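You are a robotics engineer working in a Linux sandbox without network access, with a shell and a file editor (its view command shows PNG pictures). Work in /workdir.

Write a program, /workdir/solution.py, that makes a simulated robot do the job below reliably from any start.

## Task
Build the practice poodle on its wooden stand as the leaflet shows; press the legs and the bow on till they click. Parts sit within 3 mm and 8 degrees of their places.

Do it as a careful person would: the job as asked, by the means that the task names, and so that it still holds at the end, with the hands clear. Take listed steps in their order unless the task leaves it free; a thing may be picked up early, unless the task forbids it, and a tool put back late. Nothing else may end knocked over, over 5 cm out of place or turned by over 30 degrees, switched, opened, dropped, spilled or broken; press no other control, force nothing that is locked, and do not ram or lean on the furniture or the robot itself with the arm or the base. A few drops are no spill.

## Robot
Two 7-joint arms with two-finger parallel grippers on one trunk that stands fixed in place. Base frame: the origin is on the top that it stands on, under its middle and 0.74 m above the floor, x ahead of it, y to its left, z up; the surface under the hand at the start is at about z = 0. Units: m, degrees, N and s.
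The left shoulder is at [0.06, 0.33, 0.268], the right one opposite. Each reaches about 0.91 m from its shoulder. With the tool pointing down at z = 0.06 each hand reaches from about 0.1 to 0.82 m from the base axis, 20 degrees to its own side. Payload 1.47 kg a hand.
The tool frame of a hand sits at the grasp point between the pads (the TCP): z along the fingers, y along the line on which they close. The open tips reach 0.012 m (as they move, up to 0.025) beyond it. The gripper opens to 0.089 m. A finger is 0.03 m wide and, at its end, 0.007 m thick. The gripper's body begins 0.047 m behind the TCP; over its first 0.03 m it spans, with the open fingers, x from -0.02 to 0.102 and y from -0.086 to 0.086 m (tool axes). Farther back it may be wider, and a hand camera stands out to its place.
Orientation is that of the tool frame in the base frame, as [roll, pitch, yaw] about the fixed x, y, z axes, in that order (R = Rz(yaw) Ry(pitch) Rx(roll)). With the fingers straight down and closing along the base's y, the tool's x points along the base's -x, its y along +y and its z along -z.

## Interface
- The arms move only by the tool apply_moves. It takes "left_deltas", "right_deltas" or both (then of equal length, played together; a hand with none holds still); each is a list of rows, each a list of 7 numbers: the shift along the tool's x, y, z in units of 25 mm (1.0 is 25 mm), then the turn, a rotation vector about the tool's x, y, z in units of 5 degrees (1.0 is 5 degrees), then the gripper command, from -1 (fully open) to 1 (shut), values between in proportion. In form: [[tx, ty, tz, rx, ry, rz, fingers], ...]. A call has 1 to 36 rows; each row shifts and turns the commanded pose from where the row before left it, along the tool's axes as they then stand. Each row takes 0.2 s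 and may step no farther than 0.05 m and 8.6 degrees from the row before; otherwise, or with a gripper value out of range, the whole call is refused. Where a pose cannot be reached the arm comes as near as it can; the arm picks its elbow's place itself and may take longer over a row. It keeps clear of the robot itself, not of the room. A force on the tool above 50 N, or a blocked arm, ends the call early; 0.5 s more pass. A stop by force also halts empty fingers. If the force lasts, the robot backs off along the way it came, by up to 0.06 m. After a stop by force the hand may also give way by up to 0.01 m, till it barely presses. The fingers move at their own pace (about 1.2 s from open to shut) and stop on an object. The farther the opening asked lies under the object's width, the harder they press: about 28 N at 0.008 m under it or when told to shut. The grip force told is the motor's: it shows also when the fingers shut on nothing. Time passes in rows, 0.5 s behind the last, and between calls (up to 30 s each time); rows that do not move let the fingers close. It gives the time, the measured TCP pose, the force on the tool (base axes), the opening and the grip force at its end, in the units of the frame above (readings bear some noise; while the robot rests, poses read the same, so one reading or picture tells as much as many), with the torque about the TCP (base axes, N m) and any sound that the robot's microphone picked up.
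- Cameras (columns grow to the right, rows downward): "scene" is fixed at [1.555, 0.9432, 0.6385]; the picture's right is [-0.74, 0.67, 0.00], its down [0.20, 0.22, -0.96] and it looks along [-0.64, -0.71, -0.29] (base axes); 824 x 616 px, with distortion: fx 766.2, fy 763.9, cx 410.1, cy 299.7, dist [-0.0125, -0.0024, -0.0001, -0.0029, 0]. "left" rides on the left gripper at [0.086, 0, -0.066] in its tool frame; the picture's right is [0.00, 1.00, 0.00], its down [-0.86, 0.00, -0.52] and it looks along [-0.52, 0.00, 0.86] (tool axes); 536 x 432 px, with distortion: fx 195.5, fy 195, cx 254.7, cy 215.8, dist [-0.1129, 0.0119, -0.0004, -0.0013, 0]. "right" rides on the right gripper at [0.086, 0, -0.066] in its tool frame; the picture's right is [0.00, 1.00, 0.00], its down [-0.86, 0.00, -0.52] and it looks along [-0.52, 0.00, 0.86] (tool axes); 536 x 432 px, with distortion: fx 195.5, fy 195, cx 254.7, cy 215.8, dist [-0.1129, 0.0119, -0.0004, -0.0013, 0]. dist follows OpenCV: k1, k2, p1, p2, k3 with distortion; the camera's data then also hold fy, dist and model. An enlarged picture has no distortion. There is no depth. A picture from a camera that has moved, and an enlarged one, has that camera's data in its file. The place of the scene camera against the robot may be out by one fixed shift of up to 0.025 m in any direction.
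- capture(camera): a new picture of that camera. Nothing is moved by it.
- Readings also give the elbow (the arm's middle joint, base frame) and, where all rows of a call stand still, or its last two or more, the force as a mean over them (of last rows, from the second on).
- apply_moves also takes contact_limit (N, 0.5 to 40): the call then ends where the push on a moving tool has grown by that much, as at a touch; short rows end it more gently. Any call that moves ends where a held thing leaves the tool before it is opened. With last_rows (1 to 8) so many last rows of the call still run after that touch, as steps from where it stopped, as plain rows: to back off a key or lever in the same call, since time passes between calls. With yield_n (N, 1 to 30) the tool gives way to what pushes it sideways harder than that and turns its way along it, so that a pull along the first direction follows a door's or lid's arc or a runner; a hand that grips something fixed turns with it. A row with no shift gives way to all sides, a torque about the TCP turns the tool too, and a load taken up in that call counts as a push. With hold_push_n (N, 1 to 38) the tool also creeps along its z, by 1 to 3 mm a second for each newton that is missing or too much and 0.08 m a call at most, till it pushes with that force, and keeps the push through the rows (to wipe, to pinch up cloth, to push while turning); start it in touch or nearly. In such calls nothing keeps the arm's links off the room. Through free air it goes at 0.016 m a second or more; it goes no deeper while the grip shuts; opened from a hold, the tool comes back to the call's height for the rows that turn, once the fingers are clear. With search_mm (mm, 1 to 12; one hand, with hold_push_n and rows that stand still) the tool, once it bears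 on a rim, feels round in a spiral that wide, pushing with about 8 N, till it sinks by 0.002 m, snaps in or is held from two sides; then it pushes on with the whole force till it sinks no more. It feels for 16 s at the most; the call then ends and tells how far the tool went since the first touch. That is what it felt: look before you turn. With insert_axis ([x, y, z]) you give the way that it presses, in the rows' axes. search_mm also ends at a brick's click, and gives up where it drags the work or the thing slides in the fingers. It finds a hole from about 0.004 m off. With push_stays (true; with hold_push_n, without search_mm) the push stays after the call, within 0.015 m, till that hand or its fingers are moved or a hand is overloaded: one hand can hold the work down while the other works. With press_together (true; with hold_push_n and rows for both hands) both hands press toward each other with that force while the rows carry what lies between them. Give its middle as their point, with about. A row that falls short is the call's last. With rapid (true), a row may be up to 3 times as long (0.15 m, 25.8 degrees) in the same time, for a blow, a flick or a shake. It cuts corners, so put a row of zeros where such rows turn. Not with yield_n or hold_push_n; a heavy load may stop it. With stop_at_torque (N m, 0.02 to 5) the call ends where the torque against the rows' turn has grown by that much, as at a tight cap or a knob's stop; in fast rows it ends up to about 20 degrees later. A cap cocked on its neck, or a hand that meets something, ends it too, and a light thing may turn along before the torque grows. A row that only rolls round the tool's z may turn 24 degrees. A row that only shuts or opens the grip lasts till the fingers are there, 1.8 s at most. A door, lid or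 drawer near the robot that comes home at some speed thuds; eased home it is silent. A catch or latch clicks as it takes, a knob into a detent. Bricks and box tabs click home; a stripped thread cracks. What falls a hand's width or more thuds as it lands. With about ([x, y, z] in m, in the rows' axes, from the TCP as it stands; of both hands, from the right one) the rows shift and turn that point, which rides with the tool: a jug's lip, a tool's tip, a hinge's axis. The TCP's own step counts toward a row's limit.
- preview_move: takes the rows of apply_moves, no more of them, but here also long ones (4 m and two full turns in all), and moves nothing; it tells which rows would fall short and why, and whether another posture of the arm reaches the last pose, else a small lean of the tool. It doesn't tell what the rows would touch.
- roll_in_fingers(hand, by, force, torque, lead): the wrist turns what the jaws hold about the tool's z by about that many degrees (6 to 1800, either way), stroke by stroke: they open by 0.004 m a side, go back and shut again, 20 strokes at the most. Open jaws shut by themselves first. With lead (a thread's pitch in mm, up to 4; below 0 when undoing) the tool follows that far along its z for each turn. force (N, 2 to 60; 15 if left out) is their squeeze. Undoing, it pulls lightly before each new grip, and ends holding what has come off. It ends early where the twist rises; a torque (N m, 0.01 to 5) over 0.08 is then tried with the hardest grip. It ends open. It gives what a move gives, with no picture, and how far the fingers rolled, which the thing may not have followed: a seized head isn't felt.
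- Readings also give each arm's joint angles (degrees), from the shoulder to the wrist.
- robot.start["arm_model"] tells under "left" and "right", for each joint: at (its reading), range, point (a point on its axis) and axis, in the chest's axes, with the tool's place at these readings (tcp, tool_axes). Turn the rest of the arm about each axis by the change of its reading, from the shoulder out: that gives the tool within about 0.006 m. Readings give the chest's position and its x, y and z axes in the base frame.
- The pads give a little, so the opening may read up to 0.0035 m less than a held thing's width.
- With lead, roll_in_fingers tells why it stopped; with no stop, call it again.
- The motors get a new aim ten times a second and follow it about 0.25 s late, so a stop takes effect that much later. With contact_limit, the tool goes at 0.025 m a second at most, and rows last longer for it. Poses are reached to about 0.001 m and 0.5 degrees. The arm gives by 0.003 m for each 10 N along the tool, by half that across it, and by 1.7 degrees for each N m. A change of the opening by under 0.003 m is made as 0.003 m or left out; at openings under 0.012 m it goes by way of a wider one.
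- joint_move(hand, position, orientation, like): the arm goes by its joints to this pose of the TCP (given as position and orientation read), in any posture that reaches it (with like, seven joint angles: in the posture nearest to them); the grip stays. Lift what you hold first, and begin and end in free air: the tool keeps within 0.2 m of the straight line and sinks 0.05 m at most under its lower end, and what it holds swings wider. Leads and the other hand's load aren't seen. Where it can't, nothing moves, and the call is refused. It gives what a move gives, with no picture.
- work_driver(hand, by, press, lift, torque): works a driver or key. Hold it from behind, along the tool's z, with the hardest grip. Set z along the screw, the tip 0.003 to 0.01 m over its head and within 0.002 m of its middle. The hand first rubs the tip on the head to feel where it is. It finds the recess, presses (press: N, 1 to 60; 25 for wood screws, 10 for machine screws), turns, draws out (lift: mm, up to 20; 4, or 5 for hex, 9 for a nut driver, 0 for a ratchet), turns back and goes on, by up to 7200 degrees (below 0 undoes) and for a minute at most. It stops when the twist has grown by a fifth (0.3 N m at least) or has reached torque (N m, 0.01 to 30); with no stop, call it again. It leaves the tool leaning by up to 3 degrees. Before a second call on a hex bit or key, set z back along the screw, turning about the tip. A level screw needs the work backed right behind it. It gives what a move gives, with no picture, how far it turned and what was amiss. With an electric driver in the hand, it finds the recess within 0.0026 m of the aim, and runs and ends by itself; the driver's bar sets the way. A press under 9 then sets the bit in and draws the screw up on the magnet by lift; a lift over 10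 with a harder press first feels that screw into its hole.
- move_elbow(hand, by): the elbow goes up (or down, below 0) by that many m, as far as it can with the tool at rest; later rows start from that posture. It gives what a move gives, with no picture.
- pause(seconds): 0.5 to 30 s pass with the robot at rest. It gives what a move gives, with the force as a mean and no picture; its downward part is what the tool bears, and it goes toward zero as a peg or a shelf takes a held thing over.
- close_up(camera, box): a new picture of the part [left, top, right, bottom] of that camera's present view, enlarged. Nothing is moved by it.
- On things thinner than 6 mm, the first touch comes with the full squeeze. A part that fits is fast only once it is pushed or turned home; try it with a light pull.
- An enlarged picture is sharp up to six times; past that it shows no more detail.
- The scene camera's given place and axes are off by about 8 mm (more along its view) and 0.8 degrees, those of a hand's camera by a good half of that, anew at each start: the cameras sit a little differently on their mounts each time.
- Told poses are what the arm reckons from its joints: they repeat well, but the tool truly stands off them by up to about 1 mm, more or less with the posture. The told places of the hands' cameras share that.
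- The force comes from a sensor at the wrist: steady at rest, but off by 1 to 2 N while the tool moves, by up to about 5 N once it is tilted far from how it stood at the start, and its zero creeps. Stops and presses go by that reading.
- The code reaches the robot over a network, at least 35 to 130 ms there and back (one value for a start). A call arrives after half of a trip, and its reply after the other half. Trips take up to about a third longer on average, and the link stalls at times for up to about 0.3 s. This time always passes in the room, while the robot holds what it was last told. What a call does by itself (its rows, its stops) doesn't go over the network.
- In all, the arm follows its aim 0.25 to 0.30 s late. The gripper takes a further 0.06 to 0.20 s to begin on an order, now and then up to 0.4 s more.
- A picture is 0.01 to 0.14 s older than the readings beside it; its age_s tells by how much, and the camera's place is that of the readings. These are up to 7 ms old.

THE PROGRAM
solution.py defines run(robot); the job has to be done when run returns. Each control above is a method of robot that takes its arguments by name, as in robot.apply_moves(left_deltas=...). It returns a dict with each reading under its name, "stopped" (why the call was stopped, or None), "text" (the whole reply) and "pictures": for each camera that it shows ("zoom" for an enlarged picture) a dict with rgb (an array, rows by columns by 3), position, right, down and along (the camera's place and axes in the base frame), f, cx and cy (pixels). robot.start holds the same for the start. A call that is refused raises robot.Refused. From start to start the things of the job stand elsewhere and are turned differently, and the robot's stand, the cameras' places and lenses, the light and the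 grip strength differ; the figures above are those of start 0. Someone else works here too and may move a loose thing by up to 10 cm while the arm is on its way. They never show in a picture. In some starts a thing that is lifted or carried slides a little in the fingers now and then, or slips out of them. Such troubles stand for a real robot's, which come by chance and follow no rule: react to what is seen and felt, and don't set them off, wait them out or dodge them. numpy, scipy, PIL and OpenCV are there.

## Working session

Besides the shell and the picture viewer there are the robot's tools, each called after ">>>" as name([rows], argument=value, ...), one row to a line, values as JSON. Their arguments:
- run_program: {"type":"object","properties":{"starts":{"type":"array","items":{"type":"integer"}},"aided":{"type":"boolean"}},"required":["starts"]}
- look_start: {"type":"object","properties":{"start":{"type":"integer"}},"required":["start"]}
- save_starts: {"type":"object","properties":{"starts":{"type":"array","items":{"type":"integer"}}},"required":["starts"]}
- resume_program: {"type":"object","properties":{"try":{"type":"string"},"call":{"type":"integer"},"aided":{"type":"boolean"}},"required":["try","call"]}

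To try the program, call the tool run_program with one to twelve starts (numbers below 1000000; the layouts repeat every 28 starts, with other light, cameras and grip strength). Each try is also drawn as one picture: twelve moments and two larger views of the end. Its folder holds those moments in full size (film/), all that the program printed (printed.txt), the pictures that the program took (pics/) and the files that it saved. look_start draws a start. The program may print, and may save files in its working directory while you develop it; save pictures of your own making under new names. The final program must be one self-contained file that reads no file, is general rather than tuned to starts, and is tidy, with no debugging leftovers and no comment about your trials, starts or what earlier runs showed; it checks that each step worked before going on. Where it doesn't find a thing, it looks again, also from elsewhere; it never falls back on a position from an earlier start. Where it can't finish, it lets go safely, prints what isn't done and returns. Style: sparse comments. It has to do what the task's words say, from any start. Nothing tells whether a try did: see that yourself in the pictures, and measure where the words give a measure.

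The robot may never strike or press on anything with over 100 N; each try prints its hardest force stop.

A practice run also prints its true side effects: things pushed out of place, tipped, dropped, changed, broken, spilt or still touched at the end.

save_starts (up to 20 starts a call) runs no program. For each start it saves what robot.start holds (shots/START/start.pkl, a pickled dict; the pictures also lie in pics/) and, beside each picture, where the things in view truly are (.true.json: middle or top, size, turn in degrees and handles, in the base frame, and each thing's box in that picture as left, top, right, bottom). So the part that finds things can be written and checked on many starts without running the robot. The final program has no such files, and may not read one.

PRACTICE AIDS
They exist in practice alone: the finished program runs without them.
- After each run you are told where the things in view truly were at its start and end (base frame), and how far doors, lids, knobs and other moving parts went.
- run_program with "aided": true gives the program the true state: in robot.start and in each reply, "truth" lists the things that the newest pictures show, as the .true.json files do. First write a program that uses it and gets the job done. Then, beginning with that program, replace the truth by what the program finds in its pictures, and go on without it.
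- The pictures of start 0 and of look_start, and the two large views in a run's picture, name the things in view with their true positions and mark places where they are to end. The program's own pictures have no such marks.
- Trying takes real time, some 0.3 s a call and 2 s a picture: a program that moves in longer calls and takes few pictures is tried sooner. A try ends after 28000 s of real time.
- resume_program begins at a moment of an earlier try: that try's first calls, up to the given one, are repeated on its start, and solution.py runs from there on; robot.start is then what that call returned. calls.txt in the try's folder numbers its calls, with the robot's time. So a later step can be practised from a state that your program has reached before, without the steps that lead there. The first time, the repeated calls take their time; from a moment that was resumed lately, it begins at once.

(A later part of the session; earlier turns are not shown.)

>>> run_program(starts=[8412,8414,8407,8404,8406,8421,8402,8403,8405,8420,8423,8426])

```text
start 8412: the program ran to its end; ended at 707 s after 509 calls; force stops 0; side effects: none; picture: runs/052_start8412/film.png
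truly, at the start (base frame, m): poodle stand middle [0.509, -0.011, 0.019], turned 87.0 degrees; ankle pompom middle [0.528, -0.352, 0.018], turned 85.0 degrees; ankle pompom middle [0.533, -0.298, 0.018], turned 85.0 degrees; ankle pompom middle [0.538, -0.243, 0.018], turned 85.0 degrees; ankle pompom middle [0.543, -0.188, 0.018], turned 85.0 degrees; poodle body middle [0.394, -0.275, 0.064], turned 85.0 degrees; hip rosette middle [0.465, -0.347, 0.014], turned 85.0 degrees; hip rosette middle [0.471, -0.287, 0.014], turned 85.0 degrees; poodle tail middle [0.478, -0.182, 0.032], turned 85.0 degrees; tail pompom middle [0.476, -0.232, 0.02], turned 85.0 degrees; neck ruff middle [0.622, 0.181, 0.016], turned 79.0 degrees; poodle collar middle [0.589, 0.36, 0.01], turned 34.0 degrees; poodle head middle [0.438, 0.232, 0.041], turned 79.0 degrees; poodle ear middle [0.512, 0.191, 0.025], turned 79.0 degrees; poodle ear middle [0.55, 0.27, 0.025], turned 6.0 degrees; topknot middle [0.462, 0.373, 0.015], turned 166.0 degrees
truly, at the end (base frame, m): poodle stand middle [0.509, -0.011, 0.019], turned 88.0 degrees; ankle pompom middle [0.527, -0.06, 0.048], turned 112.0 degrees; ankle pompom middle [0.531, 0.036, 0.048], turned 51.0 degrees; ankle pompom middle [0.487, -0.058, 0.048], turned 66.0 degrees; ankle pompom middle [0.491, 0.038, 0.048], turned 81.0 degrees; poodle body middle [0.51, -0.011, 0.163], turned 87.0 degrees; hip rosette middle [0.524, -0.05, 0.176], turned 82.0 degrees; hip rosette middle [0.493, -0.048, 0.176], turned 37.0 degrees; poodle tail middle [0.507, -0.082, 0.192], turned 112.0 degrees; tail pompom middle [0.507, -0.083, 0.222], turned 97.0 degrees; neck ruff middle [0.512, 0.04, 0.184], turned 61.0 degrees; poodle collar middle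 [0.512, 0.04, 0.201], turned -74.0 degrees; poodle head middle [0.513, 0.057, 0.245], turned 87.0 degrees; poodle ear middle [0.478, 0.042, 0.233], turned 90.0 degrees; poodle ear middle [0.546, 0.038, 0.233], turned 5.0 degrees; topknot middle [0.512, 0.041, 0.259], turned 58.0 degrees

start 8414: the program ran to its end; ended at 717 s after 509 calls; force stops 0; side effects: none; picture: runs/052_start8414/film.png
truly, at the start (base frame, m): poodle stand middle [0.451, 0.076, 0.019], turned 93.0 degrees; ankle pompom middle [0.543, -0.292, 0.018], turned 92.0 degrees; ankle pompom middle [0.542, -0.237, 0.018], turned 92.0 degrees; ankle pompom middle [0.54, -0.182, 0.018], turned 92.0 degrees; ankle pompom middle [0.538, -0.128, 0.018], turned 92.0 degrees; poodle body middle [0.402, -0.232, 0.064], turned 92.0 degrees; hip rosette middle [0.48, -0.294, 0.014], turned 92.0 degrees; hip rosette middle [0.479, -0.234, 0.014], turned 92.0 degrees; poodle tail middle [0.474, -0.129, 0.032], turned 92.0 degrees; tail pompom middle [0.477, -0.179, 0.02], turned 92.0 degrees; neck ruff middle [0.552, 0.294, 0.016], turned 94.0 degrees; poodle collar middle [0.529, 0.448, 0.01], turned 40.0 degrees; poodle head middle [0.362, 0.298, 0.041], turned 94.0 degrees; poodle ear middle [0.443, 0.277, 0.025], turned 94.0 degrees; poodle ear middle [0.479, 0.37, 0.025], turned -127.0 degrees; topknot middle [0.363, 0.417, 0.015], turned -13.0 degrees
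truly, at the end (base frame, m): poodle stand middle [0.451, 0.076, 0.019], turned 93.0 degrees; ankle pompom middle [0.474, 0.029, 0.048], turned 112.0 degrees; ankle pompom middle [0.469, 0.125, 0.048], turned 50.0 degrees; ankle pompom middle [0.433, 0.027, 0.048], turned 80.0 degrees; ankle pompom middle [0.429, 0.123, 0.048], turned 81.0 degrees; poodle body middle [0.452, 0.076, 0.163], turned 93.0 degrees; hip rosette middle [0.469, 0.039, 0.176], turned 98.0 degrees; hip rosette middle [0.438, 0.037, 0.176], turned 44.0 degrees; poodle tail middle [0.455, 0.005, 0.192], turned 109.0 degrees; tail pompom middle [0.456, 0.005, 0.222], turned 112.0 degrees; neck ruff middle [0.45, 0.127, 0.184], turned 67.0 degrees; poodle collar middle [0.45, 0.127, 0.201], turned -81.0 degrees; poodle head middle [0.448, 0.144, 0.245], turned 93.0 degrees; poodle ear middle [0.415, 0.126, 0.233], turned 110.0 degrees; poodle ear middle [0.484, 0.129, 0.233], turned -123.0 degrees; topknot middle [0.449, 0.128, 0.259], turned -55.0 degrees

start 8407: the program ran to its end; ended at 765 s after 523 calls; force stops 0; side effects: none; picture: runs/052_start8407/film.png
truly, at the start (base frame, m): poodle stand middle [0.486, 0.092, 0.019], turned 91.0 degrees; ankle pompom middle [0.553, -0.272, 0.018], turned 94.0 degrees; ankle pompom middle [0.549, -0.217, 0.018], turned 94.0 degrees; ankle pompom middle [0.545, -0.162, 0.018], turned 94.0 degrees; ankle pompom middle [0.541, -0.107, 0.018], turned 94.0 degrees; poodle body middle [0.408, -0.217, 0.064], turned 94.0 degrees; hip rosette middle [0.49, -0.276, 0.014], turned 94.0 degrees; hip rosette middle [0.486, -0.217, 0.014], turned 94.0 degrees; poodle tail middle [0.476, -0.112, 0.032], turned 94.0 degrees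; tail pompom middle [0.482, -0.162, 0.02], turned 94.0 degrees; neck ruff middle [0.562, 0.295, 0.016], turned 92.0 degrees; poodle collar middle [0.525, 0.462, 0.01], turned 130.0 degrees; poodle head middle [0.372, 0.304, 0.041], turned 92.0 degrees; poodle ear middle [0.452, 0.281, 0.025], turned 92.0 degrees; poodle ear middle [0.503, 0.341, 0.025], turned -16.0 degrees; topknot middle [0.56, 0.4, 0.015], turned 178.0 degrees
truly, at the end (base frame, m): poodle stand middle [0.486, 0.092, 0.019], turned 91.0 degrees; ankle pompom middle [0.507, 0.044, 0.048], turned 111.0 degrees; ankle pompom middle [0.505, 0.139, 0.048], turned 49.0 degrees; ankle pompom middle [0.467, 0.043, 0.048], turned 80.0 degrees; ankle pompom middle [0.465, 0.14, 0.048], turned 80.0 degrees; poodle body middle [0.486, 0.092, 0.163], turned 91.0 degrees; hip rosette middle [0.502, 0.054, 0.176], turned 95.0 degrees; hip rosette middle [0.471, 0.054, 0.176], turned 50.0 degrees; poodle tail middle [0.487, 0.021, 0.192], turned 109.0 degrees; tail pompom middle [0.488, 0.021, 0.222], turned 124.0 degrees; neck ruff middle [0.485, 0.144, 0.184], turned 63.0 degrees; poodle collar middle [0.485, 0.144, 0.201], turned 10.0 degrees; poodle head middle [0.485, 0.16, 0.245], turned 91.0 degrees; poodle ear middle [0.452, 0.143, 0.233], turned 93.0 degrees; poodle ear middle [0.52, 0.144, 0.233], turned -14.0 degrees; topknot middle [0.486, 0.143, 0.259], turned 135.0 degrees
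hip rosette: the hip rosette has moved

start 8404: the program ran to its end; ended at 756 s after 510 calls; force stops 0; side effects: none; picture: runs/052_start8404/film.png
truly, at the start (base frame, m): poodle stand middle [0.466, 0.044, 0.019], turned 83.0 degrees; ankle pompom middle [0.526, -0.339, 0.018], turned 89.0 degrees; ankle pompom middle [0.527, -0.284, 0.018], turned 89.0 degrees; ankle pompom middle [0.528, -0.229, 0.018], turned 89.0 degrees; ankle pompom middle [0.529, -0.174, 0.018], turned 89.0 degrees; poodle body middle [0.388, -0.271, 0.064], turned 89.0 degrees; hip rosette middle [0.463, -0.338, 0.014], turned 89.0 degrees; hip rosette middle [0.464, -0.278, 0.014], turned 89.0 degrees; poodle tail middle [0.464, -0.173, 0.032], turned 89.0 degrees; tail pompom middle [0.466, -0.223, 0.02], turned 89.0 degrees; neck ruff middle [0.573, 0.244, 0.016], turned 89.0 degrees; poodle collar middle [0.575, 0.328, 0.01], turned 116.0 degrees; poodle head middle [0.384, 0.264, 0.041], turned 89.0 degrees; poodle ear middle [0.463, 0.236, 0.025], turned 89.0 degrees; poodle ear middle [0.464, 0.291, 0.025], turned 89.0 degrees; topknot middle [0.575, 0.467, 0.011], turned 77.0 degrees
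truly, at the end (base frame, m): poodle stand middle [0.466, 0.043, 0.019], turned 83.0 degrees; ankle pompom middle [0.48, -0.007, 0.048], turned 96.0 degrees; ankle pompom middle [0.492, 0.088, 0.048], turned 51.0 degrees; ankle pompom middle [0.44, -0.002, 0.048], turned 81.0 degrees; ankle pompom middle [0.452, 0.094, 0.048], turned 69.0 degrees; poodle body middle [0.467, 0.043, 0.163], turned 83.0 degrees; hip rosette middle [0.477, 0.004, 0.176], turned 61.0 degrees; hip rosette middle [0.447, 0.008, 0.176], turned 30.0 degrees; poodle tail middle [0.458, -0.027, 0.192], turned 111.0 degrees; tail pompom middle [0.458, -0.027, 0.222], turned 111.0 degrees; neck ruff middle [0.474, 0.095, 0.184], turned 65.0 degrees; poodle collar middle [0.473, 0.095, 0.201], turned 93.0 degrees; poodle head middle [0.475, 0.111, 0.245], turned 82.0 degrees; poodle ear middle [0.44, 0.099, 0.233], turned 94.0 degrees; poodle ear middle [0.507, 0.09, 0.233], turned 81.0 degrees; topknot middle [0.473, 0.094, 0.259], turned -14.0 degrees

start 8406: the program ran to its end; ended at 1150 s after 641 calls; force stops 0; side effects: none; picture: runs/052_start8406/film.png
truly, at the start (base frame, m): poodle stand middle [0.411, 0.019, 0.019], turned 128.0 degrees; ankle pompom middle [0.728, -0.223, 0.018], turned 132.0 degrees; ankle pompom middle [0.691, -0.182, 0.018], turned 132.0 degrees; ankle pompom middle [0.655, -0.141, 0.018], turned 132.0 degrees; ankle pompom middle [0.618, -0.1, 0.018], turned 132.0 degrees; poodle body middle [0.58, -0.268, 0.064], turned 132.0 degrees; hip rosette middle [0.681, -0.265, 0.014], turned 132.0 degrees; hip rosette middle [0.641, -0.22, 0.014], turned 132.0 degrees; poodle tail middle [0.57, -0.143, 0.032], turned 132.0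 degrees; tail pompom middle [0.604, -0.179, 0.02], turned 132.0 degrees; neck ruff middle [0.372, 0.241, 0.016], turned 131.0 degrees; poodle collar middle [0.172, 0.356, 0.006], turned -9.0 degrees; poodle head middle [0.218, 0.128, 0.041], turned 131.0 degrees; poodle ear middle [0.296, 0.161, 0.025], turned 131.0 degrees; poodle ear middle [0.296, 0.244, 0.025], turned 41.0 degrees; topknot middle [0.158, 0.217, 0.015], turned 72.0 degrees
truly, at the end (base frame, m): poodle stand middle [0.411, 0.019, 0.019], turned 128.0 degrees; ankle pompom middle [0.457, -0.006, 0.048], turned 155.0 degrees; ankle pompom middle [0.397, 0.069, 0.048], turned -161.0 degrees; ankle pompom middle [0.425, -0.031, 0.048], turned -176.0 degrees; ankle pompom middle [0.365, 0.044, 0.048], turned -161.0 degrees; poodle body middle [0.411, 0.019, 0.163], turned 128.0 degrees; hip rosette middle [0.447, -0.001, 0.176], turned 169.0 degrees; hip rosette middle [0.423, -0.019, 0.176], turned 154.0 degrees; poodle tail middle [0.455, -0.036, 0.192], turned 155.0 degrees; tail pompom middle [0.456, -0.036, 0.222], turned 155.0 degrees; neck ruff middle [0.38, 0.06, 0.184], turned 125.0 degrees; poodle collar middle [0.38, 0.06, 0.201], turned -1.0 degrees; poodle head middle [0.369, 0.073, 0.245], turned 128.0 degrees; poodle ear middle [0.352, 0.039, 0.233], turned 108.0 degrees; poodle ear middle [0.407, 0.08, 0.233], turned 5.0 degrees; topknot middle [0.379, 0.06, 0.259], turned 111.0 degrees
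topknot: the right arm fell short
topknot: the right arm fell short

start 8421: the program ran to its end; ended at 793 s after 521 calls; force stops 0; side effects: none; picture: runs/052_start8421/film.png
truly, at the start (base frame, m): poodle stand middle [0.481, -0.055, 0.019], turned 144.0 degrees; ankle pompom middle [0.738, -0.291, 0.018], turned 132.0 degrees; ankle pompom middle [0.701, -0.25, 0.018], turned 132.0 degrees; ankle pompom middle [0.665, -0.209, 0.018], turned 132.0 degrees; ankle pompom middle [0.628, -0.168, 0.018], turned 132.0 degrees; poodle body middle [0.59, -0.336, 0.064], turned 132.0 degrees; hip rosette middle [0.691, -0.333, 0.014], turned 132.0 degrees; hip rosette middle [0.651, -0.288, 0.014], turned 132.0 degrees; poodle tail middle [0.58, -0.211, 0.032], turned 132.0 degrees; tail pompom middle [0.614, -0.247, 0.02], turned 132.0 degrees; neck ruff middle [0.386, 0.172, 0.016], turned 132.0 degrees; poodle collar middle [0.31, 0.248, 0.01], turned -113.0 degrees; poodle head middle [0.233, 0.058, 0.041], turned 132.0 degrees; poodle ear middle [0.31, 0.092, 0.025], turned 132.0 degrees; poodle ear middle [0.24, 0.311, 0.021], turned 123.0 degrees; topknot middle [0.183, 0.191, 0.015], turned 132.0 degrees
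truly, at the end (base frame, m): poodle stand middle [0.481, -0.055, 0.019], turned 144.0 degrees; ankle pompom middle [0.531, -0.068, 0.048], turned 170.0 degrees; ankle pompom middle [0.454, -0.011, 0.048], turned -178.0 degrees; ankle pompom middle [0.507, -0.1, 0.048], turned 170.0 degrees; ankle pompom middle [0.431, -0.043, 0.048], turned -174.0 degrees; poodle body middle [0.481, -0.055, 0.163], turned 144.0 degrees; hip rosette middle [0.521, -0.065, 0.176], turned -176.0 degrees; hip rosette middle [0.502, -0.09, 0.176], turned 170.0 degrees; poodle tail middle [0.538, -0.097, 0.192], turned 125.0 degrees; tail pompom middle [0.538, -0.098, 0.222], turned 140.0 degrees; neck ruff middle [0.439, -0.025, 0.184], turned 125.0 degrees; poodle collar middle [0.439, -0.024, 0.201], turned -134.0 degrees; poodle head middle [0.426, -0.015, 0.245], turned 143.0 degrees; poodle ear middle [0.419, -0.052, 0.233], turned 50.0 degrees; poodle ear middle [0.46, 0.003, 0.233], turned 57.0 degrees; topknot middle [0.439, -0.025, 0.259], turned -160.0 degrees

start 8402: the program ran to its end; ended at 826 s after 544 calls; force stops 0; side effects: none; picture: runs/052_start8402/film.png
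truly, at the start (base frame, m): poodle stand middle [0.525, 0.005, 0.019], turned 87.0 degrees; ankle pompom middle [0.542, -0.378, 0.018], turned 87.0 degrees; ankle pompom middle [0.545, -0.323, 0.018], turned 87.0 degrees; ankle pompom middle [0.549, -0.268, 0.018], turned 87.0 degrees; ankle pompom middle [0.552, -0.213, 0.018], turned 87.0 degrees; poodle body middle [0.406, -0.305, 0.064], turned 87.0 degrees; hip rosette middle [0.479, -0.374, 0.014], turned 87.0 degrees; hip rosette middle [0.483, -0.315, 0.014], turned 87.0 degrees; poodle tail middle [0.487, -0.21, 0.032], turned 87.0 degrees; tail pompom middle [0.486, -0.26, 0.02], turned 87.0 degrees; neck ruff middle [0.654, 0.196, 0.016], turned 81.0 degrees; poodle collar middle [0.658, 0.349, 0.01], turned 71.0 degrees; poodle head middle [0.469, 0.241, 0.041], turned 81.0 degrees; poodle ear middle [0.544, 0.203, 0.025], turned 81.0 degrees; poodle ear middle [0.594, 0.379, 0.025], turned 107.0 degrees; topknot middle [0.518, 0.348, 0.015], turned 162.0 degrees
truly, at the end (base frame, m): poodle stand middle [0.525, 0.004, 0.019], turned 87.0 degrees; ankle pompom middle [0.542, -0.045, 0.048], turned 92.0 degrees; ankle pompom middle [0.548, 0.051, 0.048], turned 51.0 degrees; ankle pompom middle [0.502, -0.043, 0.048], turned 68.0 degrees; ankle pompom middle [0.508, 0.053, 0.048], turned 76.0 degrees; poodle body middle [0.526, 0.004, 0.163], turned 86.0 degrees; hip rosette middle [0.538, -0.034, 0.176], turned 79.0 degrees; hip rosette middle [0.508, -0.032, 0.176], turned 39.0 degrees; poodle tail middle [0.521, -0.066, 0.192], turned 113.0 degrees; tail pompom middle [0.522, -0.066, 0.222], turned 98.0 degrees; neck ruff middle [0.529, 0.056, 0.184], turned 68.0 degrees; poodle collar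 middle [0.528, 0.056, 0.201], turned -23.0 degrees; poodle head middle [0.53, 0.072, 0.245], turned 86.0 degrees; poodle ear middle [0.495, 0.058, 0.233], turned 93.0 degrees; poodle ear middle [0.563, 0.053, 0.233], turned -151.0 degrees; topknot middle [0.53, 0.056, 0.259], turned 129.0 degrees
bow: the bow found no seat

start 8403: the program ran to its end; ended at 818 s after 533 calls; force stops 0; side effects: none; picture: runs/052_start8403/film.png
truly, at the start (base frame, m): poodle stand middle [0.535, 0.097, 0.019], turned 103.0 degrees; ankle pompom middle [0.572, -0.28, 0.018], turned 88.0 degrees; ankle pompom middle [0.573, -0.225, 0.018], turned 88.0 degrees; ankle pompom middle [0.575, -0.17, 0.018], turned 88.0 degrees; ankle pompom middle [0.576, -0.115, 0.018], turned 88.0 degrees; poodle body middle [0.433, -0.211, 0.064], turned 88.0 degrees; hip rosette middle [0.509, -0.278, 0.014], turned 88.0 degrees; hip rosette middle [0.51, -0.218, 0.014], turned 88.0 degrees; poodle tail middle [0.511, -0.113, 0.032], turned 88.0 degrees; tail pompom middle [0.512, -0.163, 0.02], turned 88.0 degrees; neck ruff middle [0.619, 0.3, 0.016], turned 88.0 degrees; poodle collar middle [0.627, 0.414, 0.01], turned -143.0 degrees; poodle head middle [0.429, 0.322, 0.041], turned 88.0 degrees; poodle ear middle [0.509, 0.294, 0.025], turned 88.0 degrees; poodle ear middle [0.532, 0.331, 0.025], turned -180.0 degrees; topknot middle [0.548, 0.524, 0.011], turned 18.0 degrees
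truly, at the end (base frame, m): poodle stand middle [0.534, 0.096, 0.019], turned 103.0 degrees; ankle pompom middle [0.565, 0.054, 0.048], turned 117.0 degrees; ankle pompom middle [0.543, 0.147, 0.048], turned 73.0 degrees; ankle pompom middle [0.526, 0.045, 0.048], turned 87.0 degrees; ankle pompom middle [0.504, 0.139, 0.048], turned 74.0 degrees; poodle body middle [0.535, 0.097, 0.163], turned 103.0 degrees; hip rosette middle [0.558, 0.063, 0.176], turned 95.0 degrees; hip rosette middle [0.528, 0.057, 0.176], turned 56.0 degrees; poodle tail middle [0.55, 0.028, 0.192], turned 116.0 degrees; tail pompom middle [0.55, 0.028, 0.222], turned 117.0 degrees; neck ruff middle [0.523, 0.148, 0.184], turned 65.0 degrees; poodle collar middle [0.523, 0.147, 0.201], turned -175.0 degrees; poodle head middle [0.52, 0.163, 0.245], turned 102.0 degrees; poodle ear middle [0.49, 0.14, 0.233], turned 101.0 degrees; poodle ear middle [0.557, 0.154, 0.233], turned -167.0 degrees; topknot middle [0.524, 0.147, 0.259], turned -73.0 degrees

start 8405: the program ran to its end; ended at 743 s after 498 calls; force stops 0; side effects: none; picture: runs/052_start8405/film.png
truly, at the start (base frame, m): poodle stand middle [0.484, 0.061, 0.019], turned 87.0 degrees; ankle pompom middle [0.497, -0.32, 0.018], turned 82.0 degrees; ankle pompom middle [0.504, -0.266, 0.018], turned 82.0 degrees; ankle pompom middle [0.511, -0.211, 0.018], turned 82.0 degrees; ankle pompom middle [0.518, -0.157, 0.018], turned 82.0 degrees; poodle body middle [0.367, -0.237, 0.064], turned 82.0 degrees; hip rosette middle [0.434, -0.312, 0.014], turned 82.0 degrees; hip rosette middle [0.442, -0.253, 0.014], turned 82.0 degrees; poodle tail middle [0.454, -0.148, 0.032], turned 82.0 degrees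; tail pompom middle [0.449, -0.198, 0.02], turned 82.0 degrees; neck ruff middle [0.619, 0.252, 0.016], turned 83.0 degrees; poodle collar middle [0.54, 0.318, 0.01], turned -148.0 degrees; poodle head middle [0.432, 0.291, 0.041], turned 83.0 degrees; poodle ear middle [0.509, 0.255, 0.025], turned 83.0 degrees; poodle ear middle [0.653, 0.386, 0.025], turned 113.0 degrees; topknot middle [0.489, 0.377, 0.015], turned 84.0 degrees
truly, at the end (base frame, m): poodle stand middle [0.484, 0.061, 0.019], turned 87.0 degrees; ankle pompom middle [0.501, 0.012, 0.048], turned 93.0 degrees; ankle pompom middle [0.506, 0.108, 0.048], turned 48.0 degrees; ankle pompom middle [0.462, 0.014, 0.048], turned 78.0 degrees; ankle pompom middle [0.466, 0.11, 0.048], turned 79.0 degrees; poodle body middle [0.485, 0.061, 0.163], turned 87.0 degrees; hip rosette middle [0.498, 0.022, 0.176], turned 78.0 degrees; hip rosette middle [0.467, 0.024, 0.176], turned 34.0 degrees; poodle tail middle [0.481, -0.01, 0.192], turned 94.0 degrees; tail pompom middle [0.481, -0.01, 0.222], turned 109.0 degrees; neck ruff middle [0.488, 0.112, 0.184], turned 65.0 degrees; poodle collar middle [0.488, 0.113, 0.201], turned 179.0 degrees; poodle head middle [0.488, 0.129, 0.245], turned 87.0 degrees; poodle ear middle [0.453, 0.114, 0.233], turned 95.0 degrees; poodle ear middle [0.522, 0.11, 0.233], turned 110.0 degrees; topknot middle [0.487, 0.113, 0.259], turned 49.0 degrees

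start 8420: the program ran to its end; ended at 770 s after 539 calls; force stops 0; side effects: none; picture: runs/052_start8420/film.png
truly, at the start (base frame, m): poodle stand middle [0.498, 0.096, 0.019], turned 91.0 degrees; ankle pompom middle [0.583, -0.288, 0.018], turned 90.0 degrees; ankle pompom middle [0.582, -0.233, 0.018], turned 90.0 degrees; ankle pompom middle [0.582, -0.178, 0.018], turned 90.0 degrees; ankle pompom middle [0.582, -0.123, 0.018], turned 90.0 degrees; poodle body middle [0.442, -0.224, 0.064], turned 90.0 degrees; hip rosette middle [0.52, -0.289, 0.014], turned 90.0 degrees; hip rosette middle [0.519, -0.229, 0.014], turned 90.0 degrees; poodle tail middle [0.517, -0.124, 0.032], turned 90.0 degrees; tail pompom middle [0.519, -0.174, 0.02], turned 90.0 degrees; neck ruff middle [0.604, 0.282, 0.016], turned 90.0 degrees; poodle collar middle [0.442, 0.521, 0.006], turned 83.0 degrees; poodle head middle [0.414, 0.3, 0.041], turned 90.0 degrees; poodle ear middle [0.494, 0.273, 0.025], turned 90.0 degrees; poodle ear middle [0.615, 0.449, 0.025], turned 127.0 degrees; topknot middle [0.468, 0.416, 0.015], turned -172.0 degrees
truly, at the end (base frame, m): poodle stand middle [0.498, 0.096, 0.019], turned 91.0 degrees; ankle pompom middle [0.519, 0.049, 0.048], turned 106.0 degrees; ankle pompom middle [0.517, 0.144, 0.048], turned 48.0 degrees; ankle pompom middle [0.479, 0.048, 0.048], turned 77.0 degrees; ankle pompom middle [0.477, 0.144, 0.048], turned 77.0 degrees; poodle body middle [0.498, 0.096, 0.163], turned 91.0 degrees; hip rosette middle [0.514, 0.058, 0.176], turned 91.0 degrees; hip rosette middle [0.484, 0.057, 0.176], turned 31.0 degrees; poodle tail middle [0.499, 0.025, 0.192], turned 107.0 degrees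; tail pompom middle [0.499, 0.025, 0.222], turned 121.0 degrees; neck ruff middle [0.497, 0.147, 0.184], turned 55.0 degrees; poodle collar middle [0.497, 0.147, 0.201], turned 25.0 degrees; poodle head middle [0.497, 0.163, 0.245], turned 92.0 degrees; poodle ear middle [0.464, 0.146, 0.233], turned 94.0 degrees; poodle ear middle [0.532, 0.148, 0.233], turned -143.0 degrees; topknot middle [0.497, 0.147, 0.259], turned 142.0 degrees
ear: the ear found no seat

start 8423: the program ran to its end; ended at 745 s after 542 calls; force stops 0; side effects: none; picture: runs/052_start8423/film.png
truly, at the start (base frame, m): poodle stand middle [0.517, 0.1, 0.019], turned 90.0 degrees; ankle pompom middle [0.549, -0.298, 0.018], turned 86.0 degrees; ankle pompom middle [0.554, -0.243, 0.018], turned 86.0 degrees; ankle pompom middle [0.558, -0.188, 0.018], turned 86.0 degrees; ankle pompom middle [0.562, -0.133, 0.018], turned 86.0 degrees; poodle body middle [0.415, -0.222, 0.064], turned 86.0 degrees; hip rosette middle [0.487, -0.293, 0.014], turned 86.0 degrees; hip rosette middle [0.491, -0.233, 0.014], turned 86.0 degrees; poodle tail middle [0.497, -0.128, 0.032], turned 86.0 degrees; tail pompom middle [0.495, -0.178, 0.02], turned 86.0 degrees; neck ruff middle [0.635, 0.286, 0.016], turned 86.0 degrees; poodle collar middle [0.637, 0.375, 0.01], turned 33.0 degrees; poodle head middle [0.446, 0.316, 0.041], turned 86.0 degrees; poodle ear middle [0.524, 0.284, 0.025], turned 86.0 degrees; poodle ear middle [0.524, 0.469, 0.025], turned 15.0 degrees; topknot middle [0.575, 0.419, 0.015], turned -3.0 degrees
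truly, at the end (base frame, m): poodle stand middle [0.517, 0.1, 0.019], turned 90.0 degrees; ankle pompom middle [0.537, 0.052, 0.048], turned 104.0 degrees; ankle pompom middle [0.537, 0.147, 0.048], turned 55.0 degrees; ankle pompom middle [0.496, 0.052, 0.048], turned 85.0 degrees; ankle pompom middle [0.497, 0.147, 0.048], turned 85.0 degrees; poodle body middle [0.517, 0.099, 0.163], turned 90.0 degrees; hip rosette middle [0.532, 0.062, 0.176], turned 82.0 degrees; hip rosette middle [0.502, 0.062, 0.176], turned 40.0 degrees; poodle tail middle [0.516, 0.029, 0.192], turned 100.0 degrees; tail pompom middle [0.516, 0.029, 0.222], turned 115.0 degrees; neck ruff middle [0.517, 0.151, 0.184], turned 55.0 degrees; poodle collar middle [0.517, 0.151, 0.201], turned 49.0 degrees; poodle head middle [0.518, 0.168, 0.245], turned 90.0 degrees; poodle ear middle [0.484, 0.152, 0.233], turned 84.0 degrees; poodle ear middle [0.552, 0.151, 0.233], turned 103.0 degrees; topknot middle [0.518, 0.151, 0.259], turned -32.0 degrees
collar: stopped in row 8 (left hand): the held thing left the tool; the commanded pose is now the measured one

start 8426: the program ran to its end; ended at 695 s after 506 calls; force stops 0; side effects: none; picture: runs/052_start8426/film.png
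truly, at the start (base frame, m): poodle stand middle [0.522, 0.076, 0.019], turned 85.0 degrees; ankle pompom middle [0.534, -0.308, 0.018], turned 84.0 degrees; ankle pompom middle [0.54, -0.253, 0.018], turned 84.0 degrees; ankle pompom middle [0.546, -0.198, 0.018], turned 84.0 degrees; ankle pompom middle [0.551, -0.144, 0.018], turned 84.0 degrees; poodle body middle [0.402, -0.229, 0.064], turned 84.0 degrees; hip rosette middle [0.472, -0.301, 0.014], turned 84.0 degrees; hip rosette middle [0.478, -0.242, 0.014], turned 84.0 degrees; poodle tail middle [0.487, -0.137, 0.032], turned 84.0 degrees; tail pompom middle [0.484, -0.187, 0.02], turned 84.0 degrees; neck ruff middle [0.634, 0.266, 0.016], turned 85.0 degrees; poodle collar middle [0.633, 0.346, 0.01], turned 139.0 degrees; poodle head middle [0.446, 0.298, 0.041], turned 85.0 degrees; poodle ear middle [0.524, 0.265, 0.025], turned 85.0 degrees; poodle ear middle [0.559, 0.337, 0.025], turned 29.0 degrees; topknot middle [0.487, 0.415, 0.015], turned -29.0 degrees
truly, at the end (base frame, m): poodle stand middle [0.522, 0.075, 0.019], turned 85.0 degrees; ankle pompom middle [0.538, 0.026, 0.048], turned 93.0 degrees; ankle pompom middle [0.546, 0.122, 0.048], turned 49.0 degrees; ankle pompom middle [0.498, 0.029, 0.048], turned 78.0 degrees; ankle pompom middle [0.505, 0.124, 0.048], turned 78.0 degrees; poodle body middle [0.523, 0.076, 0.163], turned 85.0 degrees; hip rosette middle [0.535, 0.037, 0.176], turned 79.0 degrees; hip rosette middle [0.505, 0.039, 0.176], turned 35.0 degrees; poodle tail middle [0.517, 0.005, 0.192], turned 94.0 degrees; tail pompom middle [0.517, 0.005, 0.222], turned 109.0 degrees; neck ruff middle [0.527, 0.128, 0.184], turned 50.0 degrees; poodle collar middle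 [0.527, 0.127, 0.201], turned 120.0 degrees; poodle head middle [0.528, 0.144, 0.245], turned 85.0 degrees; poodle ear middle [0.492, 0.13, 0.233], turned 96.0 degrees; poodle ear middle [0.561, 0.124, 0.233], turned 25.0 degrees; topknot middle [0.526, 0.128, 0.259], turned -64.0 degrees
```

```bash
cd /workdir && ls runs/052_start8402 && ls runs/052_start8402/film && head -c 1500 runs/052_start8402/calls.txt; echo; for d in runs/052_*; do echo "$d: clicks $(grep -ci click $d/calls.txt) thuds $(grep -ci thud $d/calls.txt) blocked $(grep -ci blocked $d/calls.txt) :: $(cat $d/printed.txt | tr '\n' '|' | cut -c1-300)"; done; cat dev/x8.py; cat dev/pc.py
```

```text
calls.txt
film
film.png
pics
printed.txt
solution.py
00_0s.png
01_35s.png
02_72s.png
03_97s.png
04_137s.png
05_196s.png
06_274s.png
07_380s.png
08_521s.png
09_611s.png
10_716s.png
11_826s.png
1 3.7 s joint_move
2 5.2 s joint_move
3 8.8 s joint_move
4 10.4 s joint_move
5 11.3 s joint_move
6 11.4 s close_up
7 13.0 s joint_move
8 13.1 s close_up
9 16.1 s joint_move
10 16.3 s close_up
11 19.3 s joint_move
12 19.5 s close_up
13 22.5 s joint_move
14 22.6 s close_up
15 24.7 s joint_move
16 24.9 s close_up
17 28.1 s joint_move
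18 28.9 s joint_move
19 29.1 s close_up
20 31.6 s joint_move
21 31.7 s close_up
22 34.7 s joint_move
23 34.9 s close_up
24 37.9 s joint_move
25 38.0 s close_up
26 41.0 s joint_move
27 41.2 s close_up
28 43.3 s joint_move
29 43.4 s close_up
30 45.9 s joint_move
31 46.1 s close_up
32 46.2 s close_up
33 48.5 s joint_move
34 48.6 s close_up
35 52.5 s joint_move
36 53.4 s joint_move
37 53.6 s close_up
38 56.6 s joint_move
39 56.7 s close_up
40 59.1 s apply_moves
41 60.6 s joint_move
42 60.7 s close_up
43 62.9 s apply_moves
44 63.0 s close_up
45 65.9 s apply_moves
46 66.0 s close_up
47 67.5 s apply_moves
48 69.7 s apply_moves
49 71.9 s joint_move
50 72.1 s close_up
51 72.3 s close_up
52 75.3 s apply_moves
53 75.5 s close_up
54 77.6 s apply_moves
55 80.5 s apply_moves
56 81.8 s apply_moves
57 83.7 s apply_moves
58 83.8 s close_up
59 85.1 s apply_moves
60 86.6 s joint_move
61 89.8 s apply_moves
62 91.3 s apply_moves
63 92.8 s apply_moves
64 93.8 s apply_moves
65 94.7 s apply_moves
66 96.8 s joint_move
67 97.0 s close_up
68 99.0 s apply_moves
69 100.5 s joint_move
70 100.6 s close_up
71 102.7 s apply_moves
72 102.8 s close_up
73 105.8 s apply_moves
74 105.9 
runs/052_start8402: clicks 0 thuds 0 blocked 0 :: bow: the bow found no seat|
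runs/052_start8403: clicks 0 thuds 0 blocked 0 :: 
runs/052_start8404: clicks 0 thuds 0 blocked 0 :: 
runs/052_start8405: clicks 0 thuds 0 blocked 0 :: 
runs/052_start8406: clicks 0 thuds 0 blocked 0 :: topknot: the right arm fell short|topknot: the right arm fell short|
runs/052_start8407: clicks 0 thuds 0 blocked 0 :: hip rosette: the hip rosette has moved|
runs/052_start8412: clicks 0 thuds 0 blocked 0 :: 
runs/052_start8414: clicks 0 thuds 0 blocked 0 :: 
runs/052_start8420: clicks 0 thuds 0 blocked 0 :: ear: the ear found no seat|
runs/052_start8421: clicks 0 thuds 0 blocked 0 :: 
runs/052_start8423: clicks 0 thuds 0 blocked 0 :: collar: stopped in row 8 (left hand): the held thing left the tool; the commanded pose is now the measured one|
runs/052_start8426: clicks 0 thuds 0 blocked 0 :: 
import sys; sys.path.insert(0,'/workdir/dev')
from lib import *
ims=[]
for d in sys.argv[1:]:
    fs=sorted(glob.glob(f'runs/{d}/film/*.png')); a,b=(cv2.imread(f,0) for f in (fs[1],fs[-1])); H,W=a.shape; print(a.shape)
    ims.append(np.dstack([a,b,b])[H//5:H*9//10,W*2//5:])
sheet(ims,3)
# pictures of a final-build run by call number: pc.py RUN from to
import sys; sys.path.insert(0,'/workdir/dev')
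from lib import *
d='runs/'+sys.argv[1]; C=[int(l.split()[0]) for l in open(d+'/calls.txt') if 'close_up' in l and l[0].isdigit()]
F=sorted(glob.glob(d+'/pics/*zoom.png'),key=lambda f:int(f.split('/')[-1].split('_')[0])); print(len(C),len(F)); ims=[]
for c,f in zip(C,F):
    if int(sys.argv[2])<=c<=int(sys.argv[3]):
        m=cv2.imread(f)[...,::-1].copy(); cv2.putText(m,str(c),(5,30),0,1,(255,255,0),2); ims.append(m)
sheet(ims,4,.55)
```

View /workdir/runs/052_start8402/film.png

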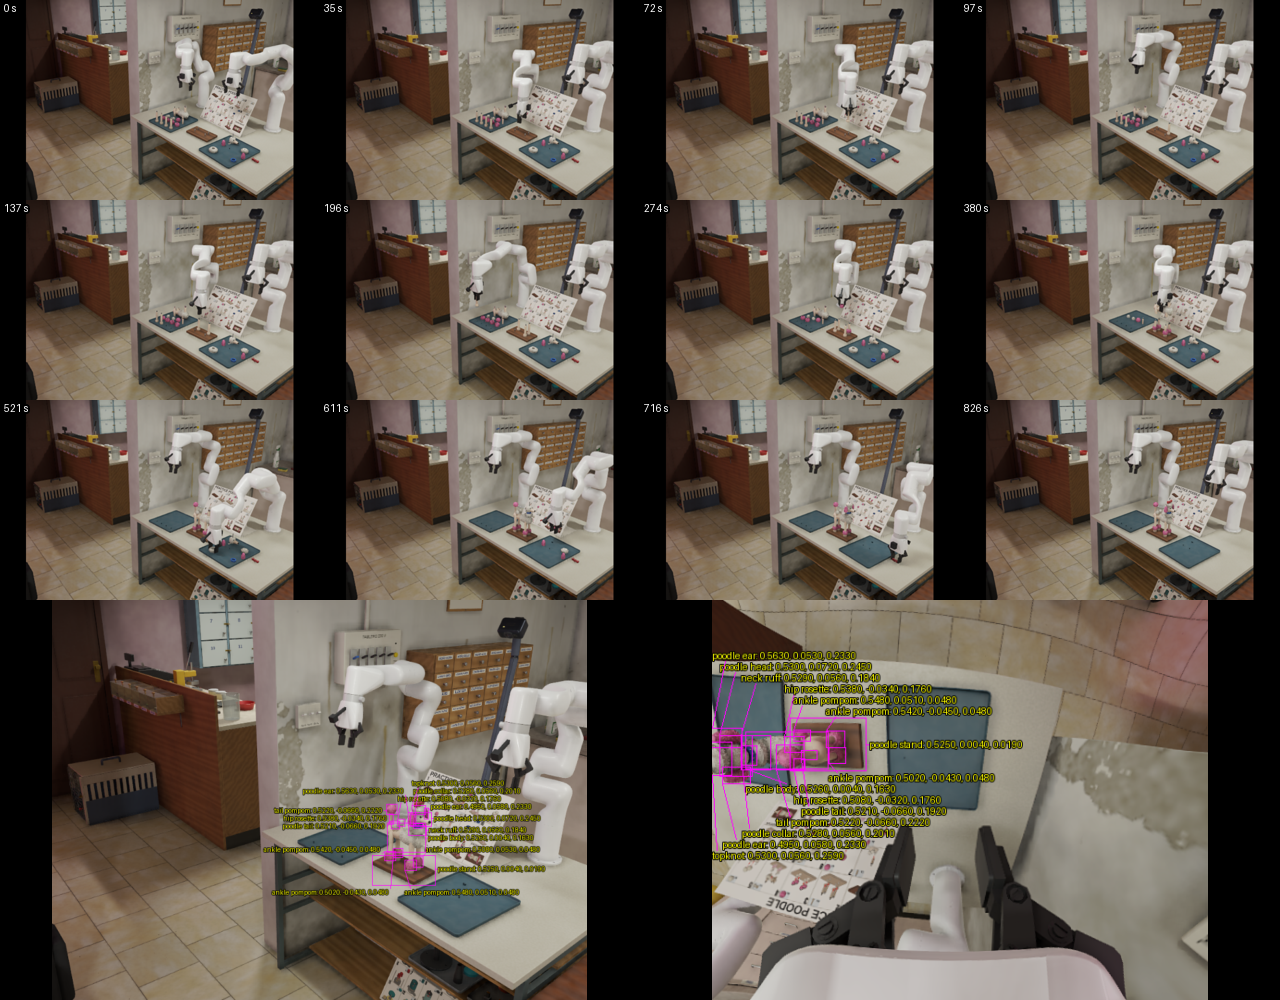

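```bash
cd /workdir && sed -n 1346,1659p solution.py
```

```text
# ---------------------------------------------------------------- building

class Builder(Bench):
    def __init__(self, robot):
        super().__init__(robot)
        self.last = self.source = None
        self.snags, self.mishaps, self.doubts = [], [], []

    def measure(self, arm, thing):
        kind = thing.kind
        view = arm.look(thing.middle, kind.size + 12)
        seen = view.match(thing, 8, 0.9)
        if not kind.round:
            seen = view.match_yaw(seen, 2, 0.9)
        if seen.score < 0.35:
            raise Failed(f"the {kind.name} is no longer where it was")
        if kind.mark and thing.tilt < 1:
            seen = view.match(seen, 2, 0.25, kind.mark)
            if not kind.round:
                seen = view.match_yaw(seen, 0.5, 0.3, kind.mark)
        return seen

    def confirm(self, arm, thing):
        view = arm.look(thing.middle, thing.kind.size + 15)
        here, around = (view.match(thing, reach, 0.9) for reach in (2, 12))
        if here.score < max(0.22, 0.8 * around.score):
            raise Failed(f"the {thing.kind.name} has moved")

    def pick(self, arm, thing, hold):
        kind = thing.kind
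        arm.grip(hold.width + SLACK)
        p, R = hold.tool(thing)
        over = (thing.points[:, 2].max() - lowest(p, R, self.boxes(arm)) + 8) * arm.way_out(p, R)
        if self.mishaps:
            self.snags.append(p - 200 * R[:, 2])
        self.hover(arm, p + over + 30 * UP, R, thing.middle)
        self.loose.remove(thing)
        thing = self.measure(arm, thing)
        p, R = hold.tool(thing)
        arm.move((at_height(p + over, arm.aim[0][2] - 10), R), p + over, step=30)
        self.confirm(arm, thing)
        if not arm.feel(p, 5, 5) and arm.p[2] > p[2] + 1.5:
            self.snags.append(arm.p + arm.R @ [0, (hold.width + SLACK) / 2 + 3, fingertip(hold.width)])
            raise Failed(f"something is in the way to the {kind.name}")
        self.confirm(arm, thing)
        arm.grip(hold.width - 10)
        if not arm.gripping or arm.width > hold.width + 4:
            raise Failed(f"the {kind.name} was not gripped")
        x, _, z = arm.R.T @ (thing.p - arm.p)
        self.hold = replace(hold, p=np.array([x, hold.p[1], z]), R=arm.R.T @ thing.R)
        self.source, self.snags = thing, []
        if over[:2].any():
            arm.move(p + over, step=10)

    def let_go(self, arm):
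        """Opens the fingers and lifts them clear of the part."""
        top = self.hold.thing(arm.p, arm.R).points[:, 2].max()
        arm.grip(self.hold.width + SLACK)
        self.hold = None
        arm.move(arm.aim[0] + (top + 25 - lowest(arm.p, arm.R, self.boxes(arm)[:1])) * UP, step=25)

    def set_down(self, arm, goal):
        p, R = self.hold.tool(goal)
        self.hover(arm, p + 40 * UP, R, p + R @ arm.camera)
        arm.move(p + 25 * UP, step=25)
        arm.feel(p - 12 * UP, 3, 3)
        self.last = goal.p
        self.let_go(arm)
        self.note(self.inspect(arm, goal))

    def goals(self, arm, step, thing):
        """Where the thing may go, by rank: on its seat, to a better place, part way back upright, or just aside.

        A part that is turned far may be let go just over the surface, as the leaning fingers touch down first.
        """
        upright = self.free_spots(arm, thing.righted())
        if thing.tilt < 1:
            return [self.seat(step).twins(), upright]
        tilts = [tilt for tilt in sorted({max(thing.tilt - by, 0) for by in (120, 104, 88, 72)})
                 if tilt < 10 or thing.kind.height < 2 * thing.kind.radius]
        partly = [[spot.raised(7) for spot in self.free_spots(arm, thing.righted(tilt))] for tilt in tilts]
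        return [[], upright, *partly, self.free_spots(arm, thing)]

    def fetch(self, step):
        """Takes a part for the step in a hold that can put it on; else moves it to a better place and returns None."""
        kind = step.kind
        self.take_stock(self.use(kind.side))
        if self.missing(kind) > 0:
            self.hunt(kind, self.last)
        things = sorted((t for t in self.loose if t.kind is kind), key=lambda t: apart(t.p, self.stand.p))
        for thing in things:
            room = np.vstack([self.room(without=thing), *self.snags])
            choices = [(arm, 5 * (side != kind.side) + 4 * self.mishaps.count(side), self.goals(arm, step, thing))
                       for side, arm in self.arms.items() if apart(thing.middle, arm.shoulder) < 830]
            plan = plan_move(thing, choices, room, self.floor)
            if plan:
                arm, hold, goal, rank = plan
                self.last = thing.p
                self.pick(self.use(arm.side), thing, hold)
                return self.set_down(arm, goal) if rank else (arm, self.stand.R.T @ goal.R)
        self.snags = []
        raise Failed(f"the {kind.name} is out of reach" if things else f"no {kind.name} was found")

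    def find_peg(self, arm, step):
        """The stand's pose as judged by the step's peg."""
        view = arm.look(self.stand.point(*step.points.mean(0)), np.ptp(step.points[:, 1]) / 2 + 18)
        return view.match(view.match(self.stand, 6, 0.2, step.peg), 1, 0.2, step.peg)

    def line_up(self, arm, step, lie):
        """Brings the held part over its peg and returns its seat."""
        def seat_on(stand):
            return replace(self.seat(step, stand), R=stand.R @ lie)

        over = (step.rise + 15 + 1.3 * min(step.kind.radius, 30)) * UP
        for again in False, True, True:
            seat = seat_on(self.stand)
            p, R = self.hold.tool(seat)
            self.hover(arm, p + over + 10 * UP, R, self.stand.point(*step.points.mean(0)))
            self.track_stand(arm)
            if apart(self.seat(step).p, seat.p) > 10:
                continue
            sight = self.find_peg(arm, step)
            if sight.score > (0.22 if again and apart(sight.p, self.stand.p) < 2.5 else 0.38):
                p, R = self.hold.tool(seat_on(sight))
                arm.move((at_height(p, arm.aim[0][2]), R), p + over, step=25)
                return seat_on(best_of([sight, self.find_peg(arm, step)]))
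            self.find_stand_again(arm)
        self.last = self.seat(step).p
        raise Failed(f"the place for the {step.kind.name} was not found")

    def insert(self, arm, step, seat):
        """Lowers the part over its peg; where it lands on top instead, feels for the hole."""
        def sinks(*forces):
            for force in forces:
                if arm.gripping and arm.p[2] > p[2] + 2.5:
                    if arm.feel(at_height(arm.aim[0], p[2] - 10), 3 if rise < 25 else 5, force) and force < 8:
                        raise Failed(f"the {step.kind.name} found no seat")
            return arm.p[2] - p[2] < max(min(rise - 3.5, 9), rise - 25) or not arm.gripping

        (p, R), rise = self.hold.tool(seat), step.rise
        for ahead in (0, 5, -5):
            aim = p + ahead * np.cross(UP, R[:, 1]) + (rise + 7) * UP
            arm.move((at_height(arm.aim[0], max(arm.p[2], aim[2])), R), aim, step=12)
            if sinks(6, 12, 18) if step.clicks else sinks(6, 10):
                return
            arm.search()
            if sinks(6):
                return
        raise Failed(f"the {step.kind.name} would not go on")

    def find_skew(self, arm, seat):
        """The part as it shows from above, and how far it is turned on its peg."""
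        self.hover(arm, seat.middle + 70 * UP, arm.axes_along(seat.p, seat.yaw + 90), seat.middle)
        seen = self.measure(arm, seat)
        return seen, wrap(seen.yaw - seat.yaw)

    def straighten(self, arm, seat):
        """Turns the bow on its pin till it sits crosswise."""
        arm.grip(32)
        for _ in range(3):
            bow, skew = self.find_skew(arm, seat)
            if abs(skew) < 3:
                return
            p, R = bow.point(0, 0, 6) + fingertip(13) * UP, arm.axes_along(seat.p, seat.yaw + 90)
            arm.move((at_height(p, arm.aim[0][2]), turn("z", skew) @ R), p + 20 * UP, step=25)
            if arm.feel(p, 5, 4):
                arm.grip(8)
                arm.play(arm.rows(p, R, 1, ease=False), stop_at_torque=0.2)
                arm.grip(32)
            arm.move(p + 45 * UP, step=25)

    def press_home(self, arm, part):
        """Presses on the part with the shut fingertips till it clicks."""
        top = part.point(0, 0, 17 if part.kind.name == "bow" else part.kind.height) + fingertip(0) * UP
        arm.grip(0)
        self.travel(arm, top + 30 * UP, arm.axes_along(top, part.yaw))
        if not arm.feel(top - 4 * UP, 3, 3):
            arm.press((10, 18, 25, 31, 36, 40, 42, 42, 42))
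        arm.move(top + 30 * UP)

    def fasten(self, arm, step, part):
        """Sees to it that a part on its peg has clicked home and, if it is the bow, sits straight."""
        kind = step.kind
        for again in False, True, True, True:
            if "snap" in arm.heard:
                break
            with suppress(*TROUBLES):
                if again:
                    self.find_stand_again(arm)
                    part = self.seat(step)
                if not kind.round:
                    self.straighten(arm, part)
                self.press_home(arm, part)
        if "snap" not in arm.heard:
            self.doubts.append(f"the {kind.name} was not heard to click")
        if not kind.round and abs(self.find_skew(arm, part)[1]) > 8:
            self.doubts.append(f"the {kind.name} sits askew")

    def sits(self, arm, seat):
        view = arm.look(seat.middle, seat.kind.size + 15)
        seen = view.match(seat, 8, 0.9)
        if not seat.kind.round:
            seen = best_of([view.match_yaw(seen, 2, 0.9), view.match(seat, 8, 0.5, seat.kind.mark)])
        return seen.score > 0.28 and apart(seen.p, seat.p) < 5

    def find_on_peg(self, step):
        """Looks from several sides whether a missing part is on its peg after all; True if that finishes the step."""
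        arm, seat = self.busy, self.seat(step)
        views = self.look_around(arm, seat.raised(step.rise / 2), margin=25 + step.rise / 2)
        if len(views) < 2:
            return False
        seen = best_of(triangulate(views, seat.raised(z), 8, 0.9) for z in np.arange(0, step.rise, 6))
        if seen.score < 0.28 or apart(seen.p, seat.p) > 5 or seen.p[2] < seat.p[2] - 6:
            return False
        if seen.p[2] > seat.p[2] + 4 and not step.clicks:
            self.note(seen)
            return False
        self.done += 1
        if step.clicks:
            self.fasten(arm, step, seen)
        return True

    def mount(self, step, arm, lie):
        name, seat = step.kind.name, self.line_up(arm, step, lie)
        if not arm.holding:
            raise Failed(f"the {name} slipped in the fingers")
        self.insert(arm, step, seat)
        self.last = seat.p
        self.let_go(arm)
        if not self.sits(arm, seat) and "snap" not in arm.heard:
            raise Failed(f"the {name} is not in its place")
        self.done += 1
        if step.clicks:
            self.fasten(arm, step, seat)

    def attempt(self, step):
        for arm in self.arms.values():
            arm.obstacles = np.array([max(part.points, key=UP.dot) for part in (self.stand, *self.parts())])
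            arm.heard = ""
        if self.mishaps:
            with suppress(*TROUBLES):
                self.find_stand_again(self.busy)
        if self.missing(step.kind) > 0 and apart(self.last, self.seat(step).p) < 60 and self.find_on_peg(step):
            return
        fetched = self.fetch(step)
        if fetched:
            self.mount(step, *fetched)

    def recover(self, arm):
        """Leaves the hand empty and in the clear after something went wrong."""
        if self.hold and arm.holding:
            held = self.hold.thing(arm.p, arm.R)
            for spots in self.free_spots(arm, held.righted()), [self.source], self.free_spots(arm, held):
                with suppress(*TROUBLES):
                    goal = self.hold and arm.holding and best_pose(arm, self.hold, spots, self.room(), self.floor)[0]
                    if goal:
                        return self.set_down(arm, goal)
        if self.hold:
            self.last = arm.p
            if arm.gripping:
                arm.feel(at_height(arm.aim[0], 0), 5, 3)
            return self.let_go(arm)
        if arm.gripping:
            arm.grip(arm.width + SLACK + 6)
        if arm.reaches(arm.R, arm.p + 40 * UP):
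            arm.move(arm.aim[0] + 40 * UP, step=20)

    def set_up(self):
        for arm in self.arms.values():
            if arm.side == "right":
                arm.unwind()
            arm.swing(*arm.station)
        for arm in self.arms.values():
            self.get_ready(arm)
        self.leaflet = self.locate_leaflet()
        for side, arm in self.arms.items():
            arm.mind(self.leaflet)
            self.take_stock(self.use(side), first=True)
        self.last = self.stand.p

    def build(self):
        tries = 0
        while self.done < len(STEPS):
            step, before = STEPS[self.done], self.done
            try:
                self.attempt(step)
            except TROUBLES as trouble:
                print(f"{step.kind.name}: {trouble}")
                self.mishaps.append(self.busy.side)
                with suppress(*TROUBLES):
                    self.recover(self.busy)
            tries += 1
            if self.done > before:
                tries, self.mishaps = 0, []
            if tries == 12:
                raise Failed(f"the {step.kind.name} could not be put on")


def run(robot):
    builder = Builder(robot)
    try:
        try:
            builder.set_up()
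        except TROUBLES as trouble:
            print(f"setting up: {trouble}")
            builder.set_up()
        builder.build()
    except TROUBLES as trouble:
        print(f"Stopped: {trouble}.")
        print("Not done:", ", ".join(step.kind.name for step in STEPS[builder.done:]))
    with suppress(*TROUBLES):
        builder.park()
    for doubt in builder.doubts:
        print(f"Unsure: {doubt}.")
```

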